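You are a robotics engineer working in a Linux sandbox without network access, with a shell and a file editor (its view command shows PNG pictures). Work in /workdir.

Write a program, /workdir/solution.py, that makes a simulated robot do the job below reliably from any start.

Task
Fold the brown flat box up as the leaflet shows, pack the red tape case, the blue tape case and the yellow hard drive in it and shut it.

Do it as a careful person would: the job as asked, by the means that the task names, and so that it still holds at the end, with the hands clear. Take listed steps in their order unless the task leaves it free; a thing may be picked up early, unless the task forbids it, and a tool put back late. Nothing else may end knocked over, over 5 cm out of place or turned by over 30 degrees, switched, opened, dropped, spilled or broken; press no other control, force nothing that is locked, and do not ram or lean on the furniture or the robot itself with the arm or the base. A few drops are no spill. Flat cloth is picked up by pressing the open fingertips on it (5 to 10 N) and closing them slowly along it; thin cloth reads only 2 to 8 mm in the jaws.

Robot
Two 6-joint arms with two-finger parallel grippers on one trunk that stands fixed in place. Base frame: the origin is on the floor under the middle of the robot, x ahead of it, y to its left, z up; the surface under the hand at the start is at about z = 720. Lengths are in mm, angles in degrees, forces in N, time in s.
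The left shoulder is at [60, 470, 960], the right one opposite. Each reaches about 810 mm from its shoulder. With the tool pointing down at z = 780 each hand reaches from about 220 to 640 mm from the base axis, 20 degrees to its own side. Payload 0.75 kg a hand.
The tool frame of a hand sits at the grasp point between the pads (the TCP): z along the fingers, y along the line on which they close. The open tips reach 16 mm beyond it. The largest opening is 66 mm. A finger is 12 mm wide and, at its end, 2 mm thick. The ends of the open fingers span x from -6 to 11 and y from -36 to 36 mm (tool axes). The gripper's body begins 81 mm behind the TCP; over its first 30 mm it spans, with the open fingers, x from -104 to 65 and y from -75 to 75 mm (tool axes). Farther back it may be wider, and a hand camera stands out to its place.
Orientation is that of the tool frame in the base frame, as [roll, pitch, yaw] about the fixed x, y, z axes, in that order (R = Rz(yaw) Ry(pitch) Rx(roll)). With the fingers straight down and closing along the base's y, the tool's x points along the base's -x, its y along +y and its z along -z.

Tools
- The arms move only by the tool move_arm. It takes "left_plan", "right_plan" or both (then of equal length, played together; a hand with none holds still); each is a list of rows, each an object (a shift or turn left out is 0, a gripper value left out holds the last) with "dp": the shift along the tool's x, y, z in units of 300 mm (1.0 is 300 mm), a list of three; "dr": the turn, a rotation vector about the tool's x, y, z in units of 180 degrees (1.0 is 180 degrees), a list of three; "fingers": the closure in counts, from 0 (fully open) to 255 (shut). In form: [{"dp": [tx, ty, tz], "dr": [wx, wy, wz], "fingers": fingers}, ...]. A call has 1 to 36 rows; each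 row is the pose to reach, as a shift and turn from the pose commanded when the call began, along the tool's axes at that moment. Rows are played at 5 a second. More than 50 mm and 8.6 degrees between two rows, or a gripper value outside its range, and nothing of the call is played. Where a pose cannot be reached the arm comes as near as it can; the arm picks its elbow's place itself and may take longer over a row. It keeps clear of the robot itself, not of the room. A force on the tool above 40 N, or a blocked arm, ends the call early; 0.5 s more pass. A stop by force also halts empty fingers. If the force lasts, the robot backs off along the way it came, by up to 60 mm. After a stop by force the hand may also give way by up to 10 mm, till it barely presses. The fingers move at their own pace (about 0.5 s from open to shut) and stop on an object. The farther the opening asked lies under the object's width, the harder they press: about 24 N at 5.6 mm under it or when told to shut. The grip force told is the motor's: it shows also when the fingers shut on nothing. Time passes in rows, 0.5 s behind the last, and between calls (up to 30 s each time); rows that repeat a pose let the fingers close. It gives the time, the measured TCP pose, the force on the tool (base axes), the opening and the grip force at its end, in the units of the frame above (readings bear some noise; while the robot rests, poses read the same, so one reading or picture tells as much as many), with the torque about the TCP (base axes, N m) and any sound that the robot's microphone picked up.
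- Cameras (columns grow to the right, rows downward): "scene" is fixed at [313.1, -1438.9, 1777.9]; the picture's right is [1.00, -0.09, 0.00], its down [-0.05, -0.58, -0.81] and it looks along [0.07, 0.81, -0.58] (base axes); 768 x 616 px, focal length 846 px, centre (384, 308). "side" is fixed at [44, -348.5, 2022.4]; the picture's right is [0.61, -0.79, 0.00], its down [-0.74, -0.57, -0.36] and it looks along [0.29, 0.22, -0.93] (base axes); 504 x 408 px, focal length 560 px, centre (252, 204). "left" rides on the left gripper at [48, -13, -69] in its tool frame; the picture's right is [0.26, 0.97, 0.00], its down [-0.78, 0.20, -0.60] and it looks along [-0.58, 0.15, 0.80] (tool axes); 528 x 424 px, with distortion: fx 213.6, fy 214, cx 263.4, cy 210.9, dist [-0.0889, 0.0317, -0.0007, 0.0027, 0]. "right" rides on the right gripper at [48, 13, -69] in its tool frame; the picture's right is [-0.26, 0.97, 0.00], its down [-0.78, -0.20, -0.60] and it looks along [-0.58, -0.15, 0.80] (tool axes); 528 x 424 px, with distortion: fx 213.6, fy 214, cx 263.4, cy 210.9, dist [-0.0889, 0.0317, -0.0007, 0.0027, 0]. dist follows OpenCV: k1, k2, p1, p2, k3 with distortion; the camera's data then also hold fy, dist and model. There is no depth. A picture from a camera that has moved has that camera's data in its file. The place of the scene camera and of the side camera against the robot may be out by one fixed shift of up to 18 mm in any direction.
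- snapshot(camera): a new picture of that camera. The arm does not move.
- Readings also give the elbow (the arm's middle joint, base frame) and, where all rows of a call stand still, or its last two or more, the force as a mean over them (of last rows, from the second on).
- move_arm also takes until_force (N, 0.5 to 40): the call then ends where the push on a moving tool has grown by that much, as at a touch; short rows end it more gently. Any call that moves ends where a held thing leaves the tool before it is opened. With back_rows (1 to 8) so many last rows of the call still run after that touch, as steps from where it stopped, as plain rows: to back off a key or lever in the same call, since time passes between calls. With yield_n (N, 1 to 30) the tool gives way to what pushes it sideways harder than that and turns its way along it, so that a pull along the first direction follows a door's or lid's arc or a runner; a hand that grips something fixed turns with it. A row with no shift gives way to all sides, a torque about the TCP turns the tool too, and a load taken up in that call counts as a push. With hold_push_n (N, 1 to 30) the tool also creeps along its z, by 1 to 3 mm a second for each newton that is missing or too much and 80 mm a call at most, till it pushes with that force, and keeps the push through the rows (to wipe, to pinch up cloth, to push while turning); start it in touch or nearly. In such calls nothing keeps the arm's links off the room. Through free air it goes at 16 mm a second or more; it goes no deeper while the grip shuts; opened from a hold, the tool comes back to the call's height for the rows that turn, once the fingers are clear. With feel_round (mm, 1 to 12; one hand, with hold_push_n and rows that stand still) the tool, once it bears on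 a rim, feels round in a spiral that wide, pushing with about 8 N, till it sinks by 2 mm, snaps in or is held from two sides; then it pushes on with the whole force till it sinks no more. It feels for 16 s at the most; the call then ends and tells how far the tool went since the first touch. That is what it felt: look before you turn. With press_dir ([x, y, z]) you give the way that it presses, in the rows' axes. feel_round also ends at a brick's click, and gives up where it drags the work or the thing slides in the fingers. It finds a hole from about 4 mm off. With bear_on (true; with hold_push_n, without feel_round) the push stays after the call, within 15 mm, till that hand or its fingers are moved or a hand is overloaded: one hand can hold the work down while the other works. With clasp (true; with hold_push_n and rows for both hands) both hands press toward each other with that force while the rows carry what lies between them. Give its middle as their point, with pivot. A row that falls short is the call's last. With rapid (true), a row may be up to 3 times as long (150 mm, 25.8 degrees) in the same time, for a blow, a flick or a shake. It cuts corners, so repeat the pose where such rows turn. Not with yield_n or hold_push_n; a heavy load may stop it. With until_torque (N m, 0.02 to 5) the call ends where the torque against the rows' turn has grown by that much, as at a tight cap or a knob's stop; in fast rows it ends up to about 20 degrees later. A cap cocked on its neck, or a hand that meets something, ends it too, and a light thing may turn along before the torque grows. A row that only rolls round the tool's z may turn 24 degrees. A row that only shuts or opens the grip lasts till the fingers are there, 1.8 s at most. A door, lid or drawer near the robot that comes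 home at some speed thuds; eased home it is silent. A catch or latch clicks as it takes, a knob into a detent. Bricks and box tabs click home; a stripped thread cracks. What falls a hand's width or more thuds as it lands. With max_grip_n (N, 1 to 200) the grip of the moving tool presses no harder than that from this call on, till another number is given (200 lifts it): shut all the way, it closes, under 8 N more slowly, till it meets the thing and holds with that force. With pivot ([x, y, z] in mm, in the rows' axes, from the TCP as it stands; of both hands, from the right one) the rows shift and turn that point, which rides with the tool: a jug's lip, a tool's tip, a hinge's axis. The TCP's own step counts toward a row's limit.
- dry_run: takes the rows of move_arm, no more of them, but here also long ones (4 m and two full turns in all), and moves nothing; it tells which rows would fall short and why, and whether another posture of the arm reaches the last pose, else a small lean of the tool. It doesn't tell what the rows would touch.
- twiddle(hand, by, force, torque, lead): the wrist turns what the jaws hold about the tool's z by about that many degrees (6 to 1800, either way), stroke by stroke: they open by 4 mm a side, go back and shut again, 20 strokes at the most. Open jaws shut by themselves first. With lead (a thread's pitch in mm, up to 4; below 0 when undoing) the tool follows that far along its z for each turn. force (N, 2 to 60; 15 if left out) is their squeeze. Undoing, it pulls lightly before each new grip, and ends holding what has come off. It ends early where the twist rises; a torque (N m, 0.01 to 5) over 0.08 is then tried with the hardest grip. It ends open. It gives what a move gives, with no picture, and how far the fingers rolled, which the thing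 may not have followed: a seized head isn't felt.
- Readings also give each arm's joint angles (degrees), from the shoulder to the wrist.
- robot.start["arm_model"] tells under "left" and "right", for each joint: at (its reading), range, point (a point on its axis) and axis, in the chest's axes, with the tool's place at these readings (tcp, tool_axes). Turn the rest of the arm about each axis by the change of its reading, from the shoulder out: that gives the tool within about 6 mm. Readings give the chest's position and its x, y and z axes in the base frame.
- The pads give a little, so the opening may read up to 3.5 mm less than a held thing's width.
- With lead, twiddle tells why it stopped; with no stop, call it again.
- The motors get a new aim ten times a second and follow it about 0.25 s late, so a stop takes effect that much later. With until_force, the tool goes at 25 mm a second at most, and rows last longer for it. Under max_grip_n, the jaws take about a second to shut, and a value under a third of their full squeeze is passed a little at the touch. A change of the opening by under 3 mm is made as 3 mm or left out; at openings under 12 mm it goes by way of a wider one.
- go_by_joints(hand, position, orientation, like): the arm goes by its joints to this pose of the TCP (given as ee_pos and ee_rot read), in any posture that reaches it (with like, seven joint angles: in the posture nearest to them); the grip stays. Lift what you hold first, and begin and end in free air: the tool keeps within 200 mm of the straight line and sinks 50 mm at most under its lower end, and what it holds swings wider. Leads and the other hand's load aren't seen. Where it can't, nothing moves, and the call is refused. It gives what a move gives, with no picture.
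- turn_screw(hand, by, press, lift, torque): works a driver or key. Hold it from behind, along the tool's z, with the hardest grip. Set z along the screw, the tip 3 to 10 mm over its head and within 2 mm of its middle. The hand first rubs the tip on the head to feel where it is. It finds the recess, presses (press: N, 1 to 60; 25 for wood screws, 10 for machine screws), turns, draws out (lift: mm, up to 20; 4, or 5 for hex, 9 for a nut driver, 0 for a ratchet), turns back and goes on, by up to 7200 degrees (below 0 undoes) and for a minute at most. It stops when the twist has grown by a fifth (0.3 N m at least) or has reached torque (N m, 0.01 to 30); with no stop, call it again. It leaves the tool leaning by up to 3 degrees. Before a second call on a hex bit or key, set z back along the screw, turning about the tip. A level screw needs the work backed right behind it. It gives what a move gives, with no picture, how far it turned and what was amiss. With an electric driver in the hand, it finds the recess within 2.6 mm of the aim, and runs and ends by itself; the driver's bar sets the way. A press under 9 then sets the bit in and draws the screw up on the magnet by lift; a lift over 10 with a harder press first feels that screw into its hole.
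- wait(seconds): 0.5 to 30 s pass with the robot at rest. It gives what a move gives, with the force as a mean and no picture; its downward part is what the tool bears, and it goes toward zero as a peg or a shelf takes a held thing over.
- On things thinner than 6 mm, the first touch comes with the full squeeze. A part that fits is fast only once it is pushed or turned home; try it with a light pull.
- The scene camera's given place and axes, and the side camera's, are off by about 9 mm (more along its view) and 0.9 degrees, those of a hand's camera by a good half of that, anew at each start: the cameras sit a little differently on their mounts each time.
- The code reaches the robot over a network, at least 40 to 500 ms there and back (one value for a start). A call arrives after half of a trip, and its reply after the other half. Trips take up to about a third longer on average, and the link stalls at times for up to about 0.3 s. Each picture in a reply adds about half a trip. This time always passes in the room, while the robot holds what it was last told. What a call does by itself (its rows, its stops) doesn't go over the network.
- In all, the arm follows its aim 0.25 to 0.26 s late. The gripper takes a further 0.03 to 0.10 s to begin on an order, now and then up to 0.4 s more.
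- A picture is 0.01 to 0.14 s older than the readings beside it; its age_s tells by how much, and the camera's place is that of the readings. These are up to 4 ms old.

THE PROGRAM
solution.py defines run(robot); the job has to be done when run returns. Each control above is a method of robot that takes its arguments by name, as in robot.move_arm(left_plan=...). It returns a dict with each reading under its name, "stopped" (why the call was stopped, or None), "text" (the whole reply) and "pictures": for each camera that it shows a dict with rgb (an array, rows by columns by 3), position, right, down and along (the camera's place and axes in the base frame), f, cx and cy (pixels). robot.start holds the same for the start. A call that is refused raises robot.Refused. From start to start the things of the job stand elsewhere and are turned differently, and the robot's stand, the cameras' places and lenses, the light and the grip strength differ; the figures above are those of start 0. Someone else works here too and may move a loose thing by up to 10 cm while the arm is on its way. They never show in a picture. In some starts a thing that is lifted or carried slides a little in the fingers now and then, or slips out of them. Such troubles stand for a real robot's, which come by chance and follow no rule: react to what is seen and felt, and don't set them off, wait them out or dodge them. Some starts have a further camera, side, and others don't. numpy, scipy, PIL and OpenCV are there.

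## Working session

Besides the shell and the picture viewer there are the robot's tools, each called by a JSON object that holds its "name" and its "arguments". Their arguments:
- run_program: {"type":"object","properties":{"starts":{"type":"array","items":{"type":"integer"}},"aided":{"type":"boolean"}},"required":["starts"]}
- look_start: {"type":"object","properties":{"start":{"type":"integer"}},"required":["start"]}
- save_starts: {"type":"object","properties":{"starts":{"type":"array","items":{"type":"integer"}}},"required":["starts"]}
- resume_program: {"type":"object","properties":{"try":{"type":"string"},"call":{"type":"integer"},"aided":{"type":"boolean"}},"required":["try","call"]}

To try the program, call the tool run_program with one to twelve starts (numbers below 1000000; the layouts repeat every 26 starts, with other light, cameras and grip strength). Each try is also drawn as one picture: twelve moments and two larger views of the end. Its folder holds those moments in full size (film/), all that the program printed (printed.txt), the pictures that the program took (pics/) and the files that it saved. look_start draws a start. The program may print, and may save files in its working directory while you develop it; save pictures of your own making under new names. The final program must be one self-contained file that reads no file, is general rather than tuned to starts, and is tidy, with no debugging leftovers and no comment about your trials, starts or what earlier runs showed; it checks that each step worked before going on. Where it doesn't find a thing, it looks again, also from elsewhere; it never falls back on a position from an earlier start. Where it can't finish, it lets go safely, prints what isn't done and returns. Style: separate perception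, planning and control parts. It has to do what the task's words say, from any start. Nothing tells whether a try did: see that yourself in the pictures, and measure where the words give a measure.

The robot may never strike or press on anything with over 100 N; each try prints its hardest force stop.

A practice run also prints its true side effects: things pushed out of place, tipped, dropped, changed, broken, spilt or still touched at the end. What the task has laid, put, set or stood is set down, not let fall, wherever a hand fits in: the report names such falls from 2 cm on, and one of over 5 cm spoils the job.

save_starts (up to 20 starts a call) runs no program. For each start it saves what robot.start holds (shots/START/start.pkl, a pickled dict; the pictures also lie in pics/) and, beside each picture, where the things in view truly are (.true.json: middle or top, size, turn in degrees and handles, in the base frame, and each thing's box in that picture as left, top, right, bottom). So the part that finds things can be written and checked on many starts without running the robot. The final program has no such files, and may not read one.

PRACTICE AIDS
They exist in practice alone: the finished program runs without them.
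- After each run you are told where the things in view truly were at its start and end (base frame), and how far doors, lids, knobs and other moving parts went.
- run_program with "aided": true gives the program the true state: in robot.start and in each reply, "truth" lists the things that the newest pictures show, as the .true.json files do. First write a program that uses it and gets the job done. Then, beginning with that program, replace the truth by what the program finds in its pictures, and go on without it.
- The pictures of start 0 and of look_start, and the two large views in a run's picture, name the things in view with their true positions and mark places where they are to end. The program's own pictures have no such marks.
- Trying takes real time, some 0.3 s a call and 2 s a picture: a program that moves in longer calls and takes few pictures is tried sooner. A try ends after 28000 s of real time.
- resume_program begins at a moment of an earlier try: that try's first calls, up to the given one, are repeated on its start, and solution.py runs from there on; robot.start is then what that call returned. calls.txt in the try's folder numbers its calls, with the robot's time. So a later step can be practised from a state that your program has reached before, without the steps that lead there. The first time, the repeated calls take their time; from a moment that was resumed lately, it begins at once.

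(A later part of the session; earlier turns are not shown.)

View /workdir/viz/m.png

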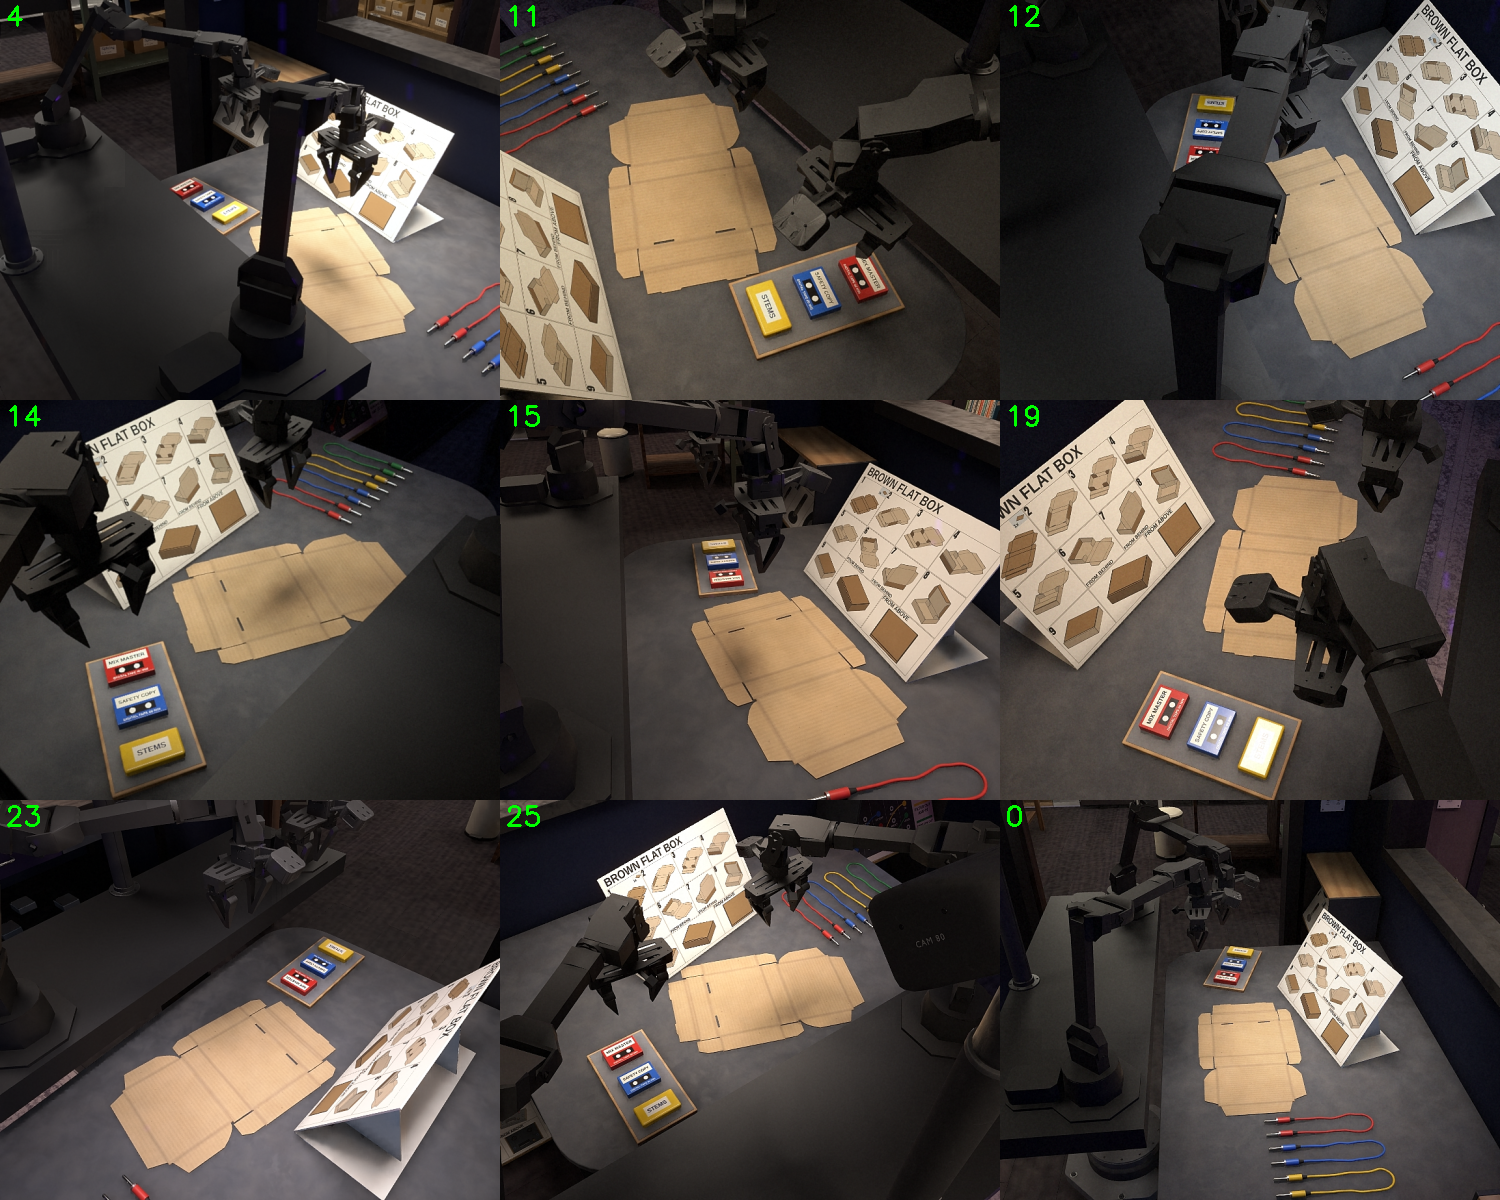

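```bash
cd /workdir; wc -l src/*.py dev/*.py
```

```text
    24 src/00_head.py
   131 src/10_geometry.py
   118 src/20_arms.py
   110 src/30_box.py
   401 src/50_motions.py
   174 src/55_choice.py
   203 src/60_control.py
   136 src/70_hands.py
   257 src/80_fold.py
    52 dev/box.py
     5 dev/build.py
    63 dev/calib.py
    19 dev/cam.py
    27 dev/clear.py
   101 dev/ctl.py
    11 dev/e1.py
    31 dev/e2.py
    26 dev/e3.py
    44 dev/e4.py
    32 dev/e5.py
    23 dev/e6.py
     4 dev/ed.py
   129 dev/emu.py
    75 dev/exp.py
    13 dev/f1.py
    26 dev/f2.py
    25 dev/f3.py
    10 dev/f4.py
    12 dev/f5.py
    28 dev/f6.py
    66 dev/fit0.py
    36 dev/fit1.py
    16 dev/fit2.py
    15 dev/fit3.py
    30 dev/fit4.py
    27 dev/fit5.py
    11 dev/g1.py
     8 dev/g2.py
    10 dev/g3.py
    21 dev/g4.py
     7 dev/g5.py
    74 dev/harness.py
    61 dev/kin.py
    15 dev/layouts.py
    14 dev/m1.py
     5 dev/m2.py
    20 dev/m3.py
    11 dev/mont.py
    55 dev/see.py
    49 dev/skills.py
  1568 dev/sol.py
    15 dev/t_find.py
    24 dev/t_leaf.py
    12 dev/t_ortho.py
    20 dev/t_sag.py
     9 dev/t_vary.py
    16 dev/why.py
  4525 total
```

```bash
cd /workdir; cat src/00_head.py src/10_geometry.py src/20_arms.py
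```

```text
"""Folds a flat mailer box up, packs three things in it and shuts it, with two soft arms.

The file has five parts: models (geometry, arms, box), perception, planning, control, and the job.
Lengths are in mm, angles in degrees, forces in N.
"""
import itertools
import re
from dataclasses import dataclass, field, replace
from typing import NamedTuple

import cv2
import numpy as np
from scipy.ndimage import map_coordinates
from scipy.optimize import least_squares
from scipy.spatial import cKDTree
from scipy.spatial.transform import Rotation


class Mishap(Exception):
    """A step did not go as planned; it may be tried again after a fresh look."""


class Stuck(Exception):
    """The job cannot go on."""
# ======================================================================================================
# Models: geometry
# ======================================================================================================

TABLE = 720.0
UP = np.array([0.0, 0.0, 1.0])


def sin(angle):
    return np.sin(np.radians(angle))


def cos(angle):
    return np.cos(np.radians(angle))


def atan2(y, x):
    return np.degrees(np.arctan2(y, x))


def wrap(angle, period=360.0):
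    return (angle + period / 2) % period - period / 2


def heading(angle):
    return np.array([cos(angle), sin(angle)])


def unit(v):
    return np.asarray(v, float) / np.linalg.norm(v)


def rx(a):
    c, s = cos(a), sin(a)
    return np.array([[1, 0, 0], [0, c, -s], [0, s, c]])


def ry(a):
    c, s = cos(a), sin(a)
    return np.array([[c, 0, s], [0, 1, 0], [-s, 0, c]])


def rz(a):
    c, s = cos(a), sin(a)
    return np.array([[c, -s, 0], [s, c, 0], [0, 0, 1]])


def rotvec(R):
    return np.degrees(Rotation.from_matrix(R).as_rotvec())


def from_rotvec(v):
    return cv2.Rodrigues(np.radians(np.asarray(v, float)))[0]


def axes(z, y):
    """The rotation with this z axis and a y axis as near as can be to y."""
    z = unit(z)
    y = unit(y - z * (z @ y))
    return np.column_stack([np.cross(y, z), y, z])


def pose(p=(0, 0, 0), R=None):
    T = np.eye(4)
    T[:3, 3] = p
    if R is not None:
        T[:3, :3] = R
    return T


def inv(T):
    return pose(-T[:3, :3].T @ T[:3, 3], T[:3, :3].T)


def apply(T, points):
    return np.asarray(points, float) @ T[:3, :3].T + T[:3, 3]


def shift_of(x):
    """The pose for six numbers: a shift and a rotation vector."""
    return pose(x[:3], from_rotvec(x[3:6]))


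def numbers_of(T):
    return np.concatenate([T[:3, 3], rotvec(T[:3, :3])])


def blend(A, B, t):
    return pose(A[:3, 3] + (B[:3, 3] - A[:3, 3]) * t, A[:3, :3] @ from_rotvec(rotvec(A[:3, :3].T @ B[:3, :3]) * t))


def apart(A, B):
    """Distance and angle between two poses."""
    cosine = (np.sum(A[:3, :3] * B[:3, :3]) - 1) / 2
    return np.linalg.norm(A[:3, 3] - B[:3, 3]), np.degrees(np.arccos(np.clip(cosine, -1, 1)))


def raised(T, height):
    return pose(UP * height) @ T


def lying(place, z=TABLE):
    """The pose of something that lies level at a place (x, y, yaw)."""
    return pose([place[0], place[1], z], rz(place[2]))


def place_of(T):
    return np.array([T[0, 3], T[1, 3], atan2(T[1, 0], T[0, 0])])


def grid(xs, ys, zs):
    return np.array(list(itertools.product(xs, ys, zs)), float)


def inside(polygon, points):
    x, y = points[..., 0], points[..., 1]
    hit = np.zeros(x.shape, bool)
    for (x0, y0), (x1, y1) in zip(polygon, np.roll(polygon, -1, 0)):
        if y0 != y1:
            hit ^= ((y0 > y) != (y1 > y)) & (x < x0 + (y - y0) * (x1 - x0) / (y1 - y0))
    return hit


class Block(NamedTuple):
    """A cuboid: the pose of its middle and its half sizes."""
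    pose: np.ndarray
    half: np.ndarray

    def distance(self, points):
        d = np.abs((points - self.pose[:3, 3]) @ self.pose[:3, :3]) - self.half
        return np.linalg.norm(np.maximum(d, 0), axis=-1) + np.minimum(d.max(-1), 0)
# ======================================================================================================
# Models: the arms
# ======================================================================================================

SIDES = ("left", "right")
OTHER = {"left": "right", "right": "left"}
MIRROR = {"left": -1.0, "right": 1.0}
SHOULDER = {side: np.array([60.0, -470.0 * MIRROR[side], 960.0]) for side in SIDES}
UPPER_ARM = np.array([60.0, 0.0, 300.0])
FOREARM, HAND = 300.0, 199.8
JOINT_RANGE = np.array([[-175, 175], [-104, 70], [2, 178], [-175, 175], [-105, 126], [-175, 175]], float)
STAND = Block(pose([-30, 0, 800]), np.array([212.0, 660.0, 32.0]))
OPEN = 66.0
TIP = np.array([2.5, 0.0, 16.0])        # midway between the fingertips, in the tool frame
DOWN = np.diag([-1.0, 1.0, -1.0])


def chain(side, q):
    """Elbow, wrist and tool pose at these joint angles."""
    m = MIRROR[side]
    R = rz(m * q[0]) @ ry(q[1])
    elbow = SHOULDER[side] + R @ UPPER_ARM
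    R = R @ ry(q[2])
    wrist = elbow + R[:, 2] * FOREARM
    R = R @ rz(m * q[3]) @ ry(q[4]) @ rz(m * q[5])
    return elbow, wrist, pose(wrist + R[:, 2] * HAND, R)


def tool_pose(side, q):
    return chain(side, q)[2]


def joints_for(side, T, near=None):
    """Joint angles for a tool pose, with the elbow up and the wrist nearest to 'near'; None out of reach."""
    m = MIRROR[side]
    wrist = T[:3, 3] - T[:3, 2] * HAND - SHOULDER[side]
    upper, crook = np.linalg.norm(UPPER_ARM), atan2(UPPER_ARM[0], UPPER_ARM[2])
    c = (wrist @ wrist - upper ** 2 - FOREARM ** 2) / (2 * upper * FOREARM)
    if abs(c) > 1:
        return None
    bend = np.degrees(np.arccos(c))
    q1 = atan2(wrist[1], wrist[0])
    q2 = atan2(np.hypot(wrist[0], wrist[1]), wrist[2]) - atan2(FOREARM * sin(bend), upper + FOREARM * c) - crook
    q3 = bend + crook
    M = (rz(q1) @ ry(q2 + q3)).T @ T[:3, :3]
    q4, q5, q6 = atan2(M[1, 2], M[0, 2]), np.degrees(np.arccos(np.clip(M[2, 2], -1, 1))), atan2(M[2, 1], -M[2, 0])
    q = np.array([m * q1, q2, q3, m * q4, q5, m * q6])
    if near is None:
        return q
    flipped = q * [1, 1, 1, 1, -1, 1] + [0, 0, 0, 180, 0, 180]
    return near + min((wrap(q - near), wrap(flipped - near)), key=lambda step: np.abs(step).sum())


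def jacobian(side, q, point):
    """How far a point of the tool moves for a degree of each joint."""
    here = apply(tool_pose(side, q), point)
    return np.array([apply(tool_pose(side, q + step), point) - here for step in np.eye(6) * 1e-3]).T * 1e3


def tips_at(point, R):
    """The tool pose that has the middle between its fingertips at this point."""
    return pose(np.asarray(point, float) - R @ TIP, R)


def finger_outline(back):
    """Extent of a finger so far behind its tip: from and to along x, inner and outer face along y."""
    depths = [0, 66, 72, 88]
    return (np.interp(back, depths, [-3.5, -27, -19, -19]), np.interp(back, depths, [8.5, 29, 19, 19]),
            0.078 * back, min(1.6 + 0.42 * back, 26.0))


def _finger_skin():
    points = []
    for back in (0, 8, 16, 25, 34, 44, 55, 66, 88):
        low, high, inner, outer = finger_outline(back)
        points.append(grid((low, high), (inner, outer), [TIP[2] - back]))
    return np.vstack(points)


def _palm_skin(side):
    camera = grid((-13, 13), (-13, 13), (-10, 12)) + [52, 13 * MIRROR[side], -76]
    return np.vstack([grid((-20, 20), np.linspace(-75, 75, 7), (-73, -100)), grid((-40, 28), (-24, 24), (-90, -135)),
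                      grid((-65, -85, -105), (-23, 0, 23), (-100, -140)), grid([-116], (-23, 23), (-112, -125)),
                      grid((-28, 28), (-28, 28), (-165, -200, -225)), camera])


FINGER_SKIN = _finger_skin()
PALM_SKIN = {side: _palm_skin(side) for side in SIDES}
LINK_RADIUS = 38.0


class ArmShape(NamedTuple):
    """Points on the skin of the fingers and of the palm, and points along the middle of the links."""
    fingers: np.ndarray
    palm: np.ndarray
    links: np.ndarray

    @classmethod
    def at(cls, side, q, gap):
        elbow, wrist, T = chain(side, q)
        finger = FINGER_SKIN + [0, gap / 2, 0]
        links = np.vstack([np.linspace(SHOULDER[side], elbow, 7)[2:], np.linspace(elbow, wrist, 9)[1:]])
        return cls(apply(T, np.vstack([finger, finger * [1, -1, 1]])), apply(T, PALM_SKIN[side]), links)

    @classmethod
    def joined(cls, shapes):
        return cls(*(np.vstack(part) for part in zip(*shapes)))

    @property
    def hand(self):
        return np.vstack([self.fingers, self.palm])

    def distance_to_block(self, block):
        return min(block.distance(self.hand).min(), block.distance(self.links).min() - LINK_RADIUS)

    def distance_to_arm(self, other):
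        parts = lambda shape: ((shape.hand, 2.0), (shape.links, LINK_RADIUS))
        return min(cKDTree(a).query(b)[0].min() - ra - rb for a, ra in parts(self) for b, rb in parts(other))
```

```bash
cd /workdir; cat src/30_box.py src/50_motions.py
```

```text
# ======================================================================================================
# Models: the box and the scene
# ======================================================================================================

CARD = 3.0


class Panel(NamedTuple):
    """A panel of the blank, in the box's frame: origin under the floor's middle, y toward the lid."""
    parent: str
    hinge: tuple            # a point of its crease
    axis: tuple             # folding up turns it about this direction
    outline: np.ndarray     # anticlockwise, as it lies in the flat blank


def _panels():
    mirrored = lambda half: [(-x, y) for x, y in reversed(half)]
    whole = lambda half: np.array(half + mirrored(half), float)
    panels = {
        "floor": Panel("", (0, 0), (1, 0), whole([(101.5, -76.5), (101.5, 76.5)])),
        "front": Panel("floor", (0, -76.5), (-1, 0), whole([(102.8, -119.4), (102.8, -76.5)])),
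        "top": Panel("front", (0, -119.4), (-1, 0), whole([(99.1, -126.3), (99.5, -119.4)])),
        "inner": Panel("top", (0, -126.3), (-1, 0), whole([(39.5, -167), (40, -169.9), (73, -169.9), (73.5, -167),
                                                           (96.3, -167), (99.1, -126.3)])),
        "back": Panel("floor", (0, 76.5), (1, 0), whole([(102.8, 76.5), (102.8, 119.6)])),
        "lid": Panel("back", (0, 119.6), (1, 0), whole([(97, 119.6), (97, 262.5)])),
        "tuck": Panel("lid", (0, 262.5), (1, 0), whole([(92.5, 262.5), (81, 299.2)])),
    }
    side = [(101.5, -73.2), (145, -73.2), (145, 73.2), (101.5, 73.2)]
    front_ear = [(105, -73.2), (105, -128.7), (132.8, -128.7), (143.1, -109), (143.1, -73.2)]
    back_ear = [(105, 73.2), (143.1, 73.2), (143.1, 104.7), (133.2, 124.7), (105, 124.7)]
    wing = [(97, 125.5), (104.5, 127.6), (111.2, 131.8), (117.6, 138.6), (123.3, 147.1), (128.4, 156),
            (132.6, 165.6), (132.6, 244.1), (97, 257.8)]
    for sign, name in ((1, "right"), (-1, "left")):
        own = lambda half: np.array(half if sign > 0 else mirrored(half), float)
        panels[name + " side"] = Panel("floor", (sign * 101.5, 0), (0, -sign), own(side))
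        panels[name + " front ear"] = Panel(name + " side", (0, -73.2), (-1, 0), own(front_ear))
        panels[name + " back ear"] = Panel(name + " side", (0, 73.2), (1, 0), own(back_ear))
        panels[name + " wing"] = Panel("lid", (sign * 97, 0), (0, -sign), own(wing))
    return panels


PANELS = _panels()
CREASES = [name for name in PANELS if name != "floor"]
EARS = [name for name in PANELS if name.endswith("ear")]
WALLS = ("left side", "right side", "front", "inner")
WALL = 44.5                 # height of the standing walls
TAB = 2.9                   # so far the tabs stand out from the inner wall


def crease_frame(name, along=0.0):
    """A frame under a crease of the flat blank: x out over the flap, y along the crease, z up."""
    panel = PANELS[name]
    y = -np.array([*panel.axis, 0.0])
    return pose(np.array([*panel.hinge, 0.0]) + np.abs(y) * along, np.column_stack([np.cross(y, UP), y, UP]))


def flap_length(name):
    """From a crease to the free edge of its flap. The wall top is taken together with the inner wall."""
    frame = crease_frame(name)
    outline = PANELS["inner" if name == "top" else name].outline
    return ((outline - frame[:2, 3]) @ frame[:2, 0]).max() - TAB * (name == "top")


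def panel_poses(angles):
    """For each panel, the move that takes it from the flat blank to where it is folded."""
    poses = {"floor": np.eye(4)}
    for name in CREASES:
        panel = PANELS[name]
        point = np.array([*panel.hinge, CARD / 2])
        R = from_rotvec(np.array([*panel.axis, 0.0]) * angles[name])
        poses[name] = poses[panel.parent] @ pose(point - R @ point, R)
    return poses


ITEM_SIZES = {"red tape case": (79.0, 54.0, 16.0), "blue tape case": (79.0, 54.0, 16.0),
              "yellow hard drive": (90.0, 48.0, 16.0)}
BOARD_SIZE = np.array([140.0, 260.0, 12.0])


def item_block(name, foot):
    """The block of an item, from the pose of the middle of its underside."""
    half = np.array(ITEM_SIZES[name]) / 2
    return Block(foot @ pose(UP * half[2]), half)


@dataclass
class Scene:
    """What is known of the things on the table."""
    box: np.ndarray = field(default_factory=lambda: np.eye(4))
    angles: dict = field(default_factory=lambda: dict.fromkeys(CREASES, 0.0))
    items: dict = field(default_factory=dict)       # name: pose of the middle of its underside
    packed: list = field(default_factory=list)
    bystanders: dict = field(default_factory=dict)  # name: block of something that has to stay where it is

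    def bend(self, name):
        """The angle of a flap. The two creases of the narrow wall top count as one."""
        return self.angles[name] + self.angles["inner"] * (name == "top")

    def panel_blocks(self):
        blocks = {}
        for name, T in panel_poses(self.angles).items():
            low, high = PANELS[name].outline.min(0), PANELS[name].outline.max(0)
            blocks[name] = Block(self.box @ T @ pose([*(low + high) / 2, CARD / 2]),
                                 np.array([*(high - low) / 2, CARD / 2]))
        return blocks

    def obstacles(self, but=None):
        loose = [item_block(name, T) for name, T in self.items.items() if name not in self.packed and name != but]
        return [*self.bystanders.values(), *loose]
# ======================================================================================================
# Planning: the motions of the hands, in the frame of the thing they work on
# ======================================================================================================

NO_PUSH = np.zeros(3)
HOVER = 55.0


class Key(NamedTuple):
    """A moment of a motion: the tool's pose, its opening, and the force that the tip at tool y = 'at' exerts."""
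    pose: np.ndarray
    gap: float
    push: np.ndarray = NO_PUSH
    at: float = 0.0

    def moved(self, T):
        return self._replace(pose=T @ self.pose, push=T[:3, :3] @ self.push)

    def above(self, height):
        return self._replace(pose=raised(self.pose, height), push=NO_PUSH)

    def pressing(self, force):
        return self._replace(push=-UP * force)

    def toward(self, other, t):
        return Key(blend(self.pose, other.pose, t), *(a + (b - a) * t for a, b in zip(self[1:], other[1:])))


def backed_off(key, distance):
    return Key(key.pose @ pose([0, 0, -distance]), key.gap)


class Plan(NamedTuple):
    """One way to do a step: the hand, the keys it passes (the first is where it hovers), what made them, and
    the panels that it must not touch."""
    side: str
    keys: list
    cost: float = 0.0
    style: object = None
    avoid: tuple = ()


class Jaws(NamedTuple):
    """Open jaws across a crease. Points are (out, up) from the crease; a positive tilt leans the hand inward."""
    crease: np.ndarray
    flip: int
    lean: float

    def inner_at(self, point, tilt, gap, push=(0, 0)):
        across = np.array([cos(tilt), 0, sin(tilt)])
        middle = np.array([point[0], 0, point[1] + 6 * abs(sin(self.lean))]) + across * gap / 2
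        R = axes([sin(tilt), 0, -cos(tilt)], across * self.flip) @ ry(self.lean * self.flip)
        return Key(tips_at(middle, R), gap, np.array([push[0], 0.0, push[1]]), -self.flip * gap / 2).moved(self.crease)

    def outer_at(self, point, tilt, gap, push=(0, 0)):
        return self.inner_at(np.subtract(point, gap * heading(tilt)), tilt, gap, push)._replace(at=self.flip * gap / 2)

    def between(self, inner, outer, press=0.0):
        span = np.subtract(outer, inner)
        return self.inner_at(inner, atan2(span[1], span[0]), np.linalg.norm(span), (0, -press))


def jaw_styles(crease, alongs, leans=(0, 15, -15)):
    """The ways to set jaws across a crease, each with its cost; the first place along it is the best."""
    for along, flip, lean in itertools.product(alongs, (1, -1), leans):
        yield Jaws(crease_frame(crease, along), flip, lean), abs(along - alongs[0]) / 15 + abs(lean) / 3


def on_flap(radius, angle):
    """A point of a flap's outer face."""
    return np.array([0, CARD / 2]) + radius * heading(angle) + CARD / 2 * heading(angle - 90)


# ---- one flap, one hand: the inner fingertip holds the box down and the outer one turns the flap

PRESS = 19.0
FLAT = 10.0         # up to this angle a flap's edge has to be pinched at the very tip
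MOST_TILT = 49.0
FLAP_PLACES = {"side": (0, 30, -30), "wing": (205,), "tuck": (0, 40, -40), "top": (0, 20, -20)}


def flap_start(jaws, length, rest):
    """Jaws round a flap: one tip inside the crease, the other at the table beyond the flap's edge."""
    outer = on_flap(length, rest)[0] + 5
    return jaws.between((max(outer - (62 if rest <= FLAT else 64), -length), CARD), (outer, 0 if rest <= FLAT else 2))


def flap_roll(jaws, length, rest, gap, end):
    """The hand rolls about the inner tip and closes, so that the flap's edge keeps its place on the outer finger.

    'gap' is the opening at which that finger meets the edge. Gives the keys of the roll by the flap's angle.
    """
    inner = np.array([on_flap(length, rest)[0] - gap, CARD])
    first, end = length * sin(rest) - 2 * (rest > FLAT), min(end, 56 if rest <= FLAT else 180)
    keys, tilt = {}, 0.0
    for angle in np.linspace(rest, end, int((end - rest) / 5) + 2):
        span = on_flap(length, angle) - inner
        depth = np.interp(angle, [rest, rest + 50], [first, min(first, -0.75 * inner[0], 0.35 * length)])
        sticking = atan2(span[1], span[0]) - np.degrees(np.arcsin(min(depth / np.linalg.norm(span), 1)))
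        if sticking > MOST_TILT and angle < 98:
            break
        tilt = min(max(sticking, tilt), MOST_TILT) if keys else sticking
        gap, normal = span @ heading(tilt) - 0.078 * (span @ heading(tilt + 90)), heading(angle - 90)
        if angle - tilt > 80:
            gap = max(gap, (on_flap(0, angle) - inner) @ normal / (heading(tilt) @ normal))
        keys[angle] = jaws.inner_at(inner, tilt, gap, (0, -PRESS))
    return keys


def flap_release(jaws, tool, gap):
    """From a tool pose and opening, the jaws open and right themselves while the inner tip holds the box.

    A fingertip that is lifted off at a steep slant takes the card along.
    """
    inner, outer = apply(inv(jaws.crease) @ tool, TIP + np.outer([-1, 1], [0, jaws.flip * max(gap, 1) / 2, 0]))
    tilt, steps = atan2(*(outer - inner)[[2, 0]]), np.linspace(0, 1, int(OPEN - gap) // 7 + 3)
    return [jaws.inner_at((inner[0], CARD), np.interp(t, [0.4, 1], [tilt, min(tilt, 28)]), gap + (OPEN - gap) * t, (0, -13))
            for t in steps]


def flap_plans(name, rest, end):
    length = flap_length(name)
    for jaws, cost in jaw_styles(name, FLAP_PLACES[name.split()[-1]]):
        start = flap_start(jaws, length, rest)
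        roll = list(flap_roll(jaws, length, rest, start.gap - 5, end).values())
        free = flap_release(jaws, roll[-1].pose, roll[-1].gap)[-1]
        keys = [start.above(HOVER), start, *roll[::-5][::-1], free.above(HOVER)]
        yield from (Plan(side, keys, cost, jaws) for side in SIDES)


# ---- shut fingers as a stick: to hold the box down, to drag it, to shut the lid

def stick_styles(tilts, spins=(0, 90, 180, 270), bearings=range(0, 360, 45)):
    """Orientations of a shut hand that leans by a tilt toward a bearing, each with its cost."""
    for tilt in tilts:
        for bearing, spin in itertools.product(bearings if tilt else (0, 45), spins):
            yield rz(bearing) @ ry(tilt) @ DOWN @ rz(spin), tilt / 10


def stick_on(point, R):
    """A shut hand whose tip just touches this point of a level face."""
    return Key(tips_at(np.asarray(point, float) + UP * 6 * abs(R[2, 0]), R), 0.0)


HOLD = 13.0


def hold_plans(places, sides=SIDES):
    """A stick on the box's floor; the first place is the best."""
    for rank, place in enumerate(places):
        for R, cost in stick_styles((0, 20, 35)):
            key = stick_on([*place, CARD], R)
            yield from (Plan(side, [key.above(HOVER + 15), key], cost + rank, HOLD, WALLS) for side in sides)


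# ---- an ear: jaws astride it turn with it. They push it low down, or the side wall would tip and jam it

EAR_GAP, EAR_END = 26.0, 128.0


def ear_way(name, style, angles):
    across, along = -1 if "left" in name else 1, -1 if "front" in name else 1
    (lean, flip), keys = style, []
    outward = lambda angle: np.array([across * cos(angle), along * sin(angle), 0])
    for angle in angles:
        R = lean @ axes(-UP, flip * outward(min(angle, 15 + 0.66 * angle)))
        gap = np.interp(angle, [60, 100], [EAR_GAP, max(14, 44 * np.hypot(*lean[:2, 2]))])
        outer = np.array([101.5 * across, 73.2 * along, 9 + 6 * abs(R[2, 0])]) + 43 * outward(angle + 90) + 1.5 * outward(angle)
        keys.append(Key(tips_at(outer - flip * R[:, 1] * gap / 2, R), gap))
    return keys


def ear_plans(name, rest):
    across, along = -1 if "left" in name else 1, -1 if "front" in name else 1
    for tilt, slant, flip in itertools.product((0, 15, 26, 35), (0, -15, -30, 12), (1, -1)):
        lean = from_rotvec(tilt * np.cross(UP, [across * sin(slant), along * cos(slant), 0]))
        keys = ear_way(name, (lean, flip), np.linspace(rest - 8, EAR_END, 5))
        for side in SIDES if tilt or not slant else ():
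            yield Plan(side, [keys[0].above(HOVER + 10), *keys, keys[2].above(HOVER + 10)], tilt / 10 + abs(slant) / 20, (lean, flip))


# ---- a back ear has to stand square, or the back wall catches under it. A stick bends it on, once the sides are fast

SQUARE_END = 157.0


def ear_squaring(name, R, angles):
    across = -1 if "left" in name else 1
    outward = lambda angle: np.array([across * cos(angle), sin(angle), 0])
    skin = (np.vstack([FINGER_SKIN, FINGER_SKIN * [1, -1, 1]]) - TIP) @ R.T
    skin = skin[skin[:, 2] < 19]
    return [Key(tips_at([101.5 * across, 73.2, 24] + 38 * outward(angle + 90)
                        + (CARD / 2 - (skin @ outward(angle)).min()) * outward(angle), R), 0.0) for angle in angles]


def ear_squaring_plans(name, rest):
    for R, cost in stick_styles((0, 20, 35)):
        keys = ear_squaring(name, R, np.linspace(rest - 16, SQUARE_END, 4))
        keys = [keys[0].above(HOVER), *keys, keys[1].above(HOVER)]
        yield from (Plan(side, keys, cost, R, (PANELS[name].parent,)) for side in SIDES)


# ---- the front: wall, wall top and inner wall roll over the ears

FRONT_LEANS = (0, 12, -12, 24, -24)


def on_inner_wall(bend, radius):
    """A point of the inner wall's outer face while the front wall stands; 'bend' is that of both upper creases."""
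    return (np.array([0, CARD / 2 + 42.9]) + 6.9 * heading(90 + min(bend, 90))
            + radius * heading(90 + bend) + CARD / 2 * heading(bend))


def front_lift(jaws, top):
    """Jaws that hold the raised inner wall draw the front wall up from the table."""
    keys = []
    for angle in np.linspace(0, 60, 7):
        slope = max(top, 42) + angle * 0.8
        middle = np.array([0, CARD / 2]) + 42.9 * heading(angle) + 25 * heading(slope)
        keys.append(jaws.inner_at(middle - 15 * heading(slope - 90), slope - 90, 30.0, min(angle, 8) * heading(angle + 90)))
    return keys


def front_lift_plans(top):
    for jaws, cost in jaw_styles("front", (0, 20, -20), FRONT_LEANS):
        keys = front_lift(jaws, top)
        yield Plan("left", [backed_off(keys[0], 60), keys[0], keys[3], keys[-1], backed_off(keys[3], 50)], cost, jaws)


BACKING = 24.0      # the height at which a fingertip backs the standing front wall


def front_raise(jaws, rest):
    """Jaws that lean outward take the bent front between them, and the lower tip raises the wall."""
    tilt = np.interp(rest, [20, 50], [-32, -40])
    under = on_flap(41, rest) + 9 * heading(tilt)
    under[1] = max(under[1], 3.0)
    keys = [jaws.outer_at(under + back * heading(90 + tilt), tilt, OPEN) for back in (75, 20, 0)]
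    for t in np.linspace(0, 1, 7):
        angle, radius = rest + (90 - rest) * t, np.interp(t, [0.3, 1], [33, BACKING])
        push = min(0.3 + 3 * t, 1) * 240 / radius * heading(angle + 90) - 4 * t * heading(angle)
        keys.append(jaws.outer_at(on_flap(radius, angle), tilt + (-52 - tilt) * t, OPEN, push))
    return keys


ROLL_PUSHES = {60: (-10, -3), 80: (-8, -7), 100: (-6, -10), 120: (-5, -12), 140: (-4, -12)}


def front_roll(jaws):
    """The inner tip rolls the inner wall over, while the outer one backs the front wall."""
    keys = []
    for bend, (out, up) in ROLL_PUSHES.items():
        key = jaws.between(on_inner_wall(bend, 27), (CARD / 2, np.interp(bend, [80, 140], [BACKING, BACKING - 3])))
        keys.append(key._replace(push=jaws.crease[:3, :3] @ [out, 0, up], at=0.0))
    return keys


class Squeeze(NamedTuple):
    """The jaws take the rolled front at its foot, and draw the tabs over the floor into their slots."""
    down: list
    shut: list
    rock: list
    seat: list

    @classmethod
    def of(cls, jaws):
        def key(middle, gap, push, tilt=0):
            return jaws.inner_at(np.subtract(middle, gap / 2 * heading(tilt)), tilt, gap, push)._replace(at=0.0)
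        return cls([key((-14, 13), 33, (0, -6)), key((-16, 4), 37, (0, -4))],
                   [key((-8, 4), 20, (6, 0)), key((-5, 5), 0, (14, 0))],
                   [key((-4, 6), 0, (14, 0), -9), key((-4, 6), 0, (14, 0), 2)],
                   [key((-4, 3), 0, (4, -11), 3)])


def front_plans(rest):
    for jaws, cost in jaw_styles("front", (0,), FRONT_LEANS):
        squeeze = Squeeze.of(jaws)
        keys = front_raise(jaws, rest)[::3] + front_roll(jaws)[::2] + squeeze.down[1:] + squeeze.seat
        yield Plan("left", keys + [keys[-1].above(HOVER)], cost, jaws)


# ---- the back wall and the lid

def lid_lift(style, angles):
    """Fingertips that pinch a wing carry the lid round the back wall's crease; the wing turns between them."""
    (across, flip, least), frame, keys = style[:3], crease_frame("back"), []
    for angle in angles:
        pinch, slope = np.array([0, CARD / 2]) + 125 * heading(angle) + 17 * heading(angle + 90), max(least, angle + 50)
        push = (3 * heading(angle) + 2.5 * heading(angle + 90)) * min(angle / 10, 1)
        R = axes([-cos(slope), 0, -sin(slope)], [0, flip, 0])
        keys.append(Key(tips_at([pinch[0], -96 * across, pinch[1]], R), 28.0, np.array([push[0], 0, push[1]])).moved(frame))
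    return keys


def lid_lift_plans(rest):
    for style in itertools.product((1, -1), (1, -1), (90, 72, 108), (90, 80, 70)):
        keys = lid_lift(style, np.linspace(rest, style[3], 4))
        keys = [backed_off(keys[0], HOVER), *keys, backed_off(keys[2], 45)]
        yield from (Plan(side, keys, abs(style[2] - 90) / 15 + (90 - style[3]) / 3, style) for side in SIDES)


def on_lid(turn, radius):
    """A point of the lid's outer face; 'turn' is the bend of the back wall's crease and the lid's together."""
    return (np.array([0, CARD / 2]) + 43.1 * heading(min(turn, 90)) + radius * heading(turn)
            + CARD / 2 * heading(turn - 90))


AJAR = 160.0        # here the wings are in, and the tuck flap can still pass over the front wall
LID_MOMENT = 320.0  # N mm


def lid_sweep(jaws, turns):
    """One fingertip takes the lid over, and slides toward its crease; the other comes to stand behind the back wall."""
    keys, tilt = [], -36
    for turn in turns:
        radius = np.interp(turn, [95, 130], [105, 45])
        gap = np.interp(turn, [105, 135], [0, (CARD / 2 + 1 - on_lid(AJAR, 45)[0]) / cos(tilt)])
        keys.append(jaws.inner_at(on_lid(turn, radius), tilt, gap, LID_MOMENT / radius * heading(turn + 90)))
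    return keys


def lid_sweep_plans(rest):
    for jaws, cost in jaw_styles("back", (0,)):
        keys = lid_sweep(jaws, np.linspace(rest - 22, AJAR, 6))
        yield Plan("right", [backed_off(keys[0], 110), *keys, backed_off(keys[-1], 50)], cost, jaws)


TUCK_RADIUS, TUCK_IN = 21.0, 103.0


def on_tuck(R, turn, bend, force=0.0, down=0.0):
    """A stick that pushes on the tuck flap's outer face."""
    frame, along = crease_frame("back"), turn + bend
    out, up = (np.array([0, WALL]) + 143 * heading(turn) + TUCK_RADIUS * heading(along) + CARD * heading(along - 90))
    push = force * heading(along + 90) - [0, down]
    return Key(tips_at(apply(frame, [out, 0, up]), R), 0.0, frame[:3, :3] @ [push[0], 0, push[1]])


def stop_plans(tuck):
    """A stick that bears on the front wall's top, so that the box can neither tip nor slide. It can also tuck in."""
    for R, cost in stick_styles((48, 40), (90, 270), (-90, -75, -105)):
        key, tucking = stick_on([0, -74.5, WALL + CARD / 2], R), [on_tuck(R, AJAR, bend) for bend in (tuck - 30, TUCK_IN)]
        yield Plan("left", [key.above(HOVER), backed_off(key, 70), *tucking, key], 4.8 - cost, HOLD)


def lid_press_plans():
    for R, cost in stick_styles((0, 20, 35)):
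        key = stick_on([0, -48, WALL + CARD / 2], R)
        yield from (Plan(side, [key.above(HOVER + 25), key], cost) for side in SIDES)


# ---- packing: the tape cases go in with room for the fingers, and are pushed apart for the drive

SLOTS = (50.0, -50.0)       # where the tape cases are set down, along the box's x
PACKED_Y = 3.0
SPREAD = 58.0


def item_grips():
    """The ways to take an item across its width, in its own frame, each with its cost."""
    for lean, spin in itertools.product((0, 14, -14, 26, -26, 36, -36), (0, 180)):
        yield tips_at([0, 0, 8], ry(lean) @ DOWN @ rz(spin)), abs(lean) / 8


def carrying_way(start, goal, turn):
    """The poses of an item from where it lies to where it is to lie. It goes no higher than it must."""
    a, b = np.array([*start[:3, 3], place_of(start)[2]]), np.array([*goal[:3, 3], place_of(start)[2] + turn])
    near = max(1 - 150 / np.linalg.norm(b[:2] - a[:2]), 0)
    stops = [(0, 0, a[2]), (0, 0, a[2] + 26), (near / 2, 0.4, TABLE + 46), (near, 0.8, TABLE + 60), (1, 1, TABLE + 60),
             (1, 1, b[2])]
    return [lying([*(a + (b - a) * t)[:2], a[3] + turn * u], z) for t, u, z in stops]


def carry_plans(scene, name, goal):
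    """Plans in the box's frame that take an item to a goal, which it may reach either way round."""
    start = inv(scene.box) @ scene.items[name]
    least = wrap(place_of(goal)[2] - place_of(start)[2], 180)
    for (grip, cost), turn in itertools.product(item_grips(), (least, least - 180 * np.sign(least))):
        way = [inv(scene.box) @ T @ grip for T in carrying_way(scene.items[name], scene.box @ goal, turn)]
        keys = [Key(raised(way[0], HOVER), OPEN), *(Key(T, 60.0) for T in way), Key(raised(way[-1], HOVER + 10), 60.0)]
        yield from (Plan(side, keys, cost + abs(turn) / 60, (grip, turn), ("lid", "tuck")) for side in SIDES)


def spread_plans():
    for grip, cost in item_grips():
        key = Key(lying([0, PACKED_Y, 90], CARD) @ grip, SPREAD)
        yield from (Plan(side, [key.above(HOVER + 10), key], cost, None, ("lid", "tuck")) for side in SIDES)


# ---- a standing wall as a handle

def wall_grip(jaws, angle):
    return jaws.outer_at(on_flap(24, angle) + 11 * heading(angle - 90), angle - 90, 25)


def wall_grip_plans(scene):
    for name in ("right side", "left side"):
        if scene.angles[name] > 65:
            for jaws, cost in jaw_styles(name, (0, 35, -35), (0, 20, -20)):
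                key = wall_grip(jaws, scene.angles[name])
                yield from (Plan(side, [key.above(HOVER), key], cost) for side in SIDES)
```

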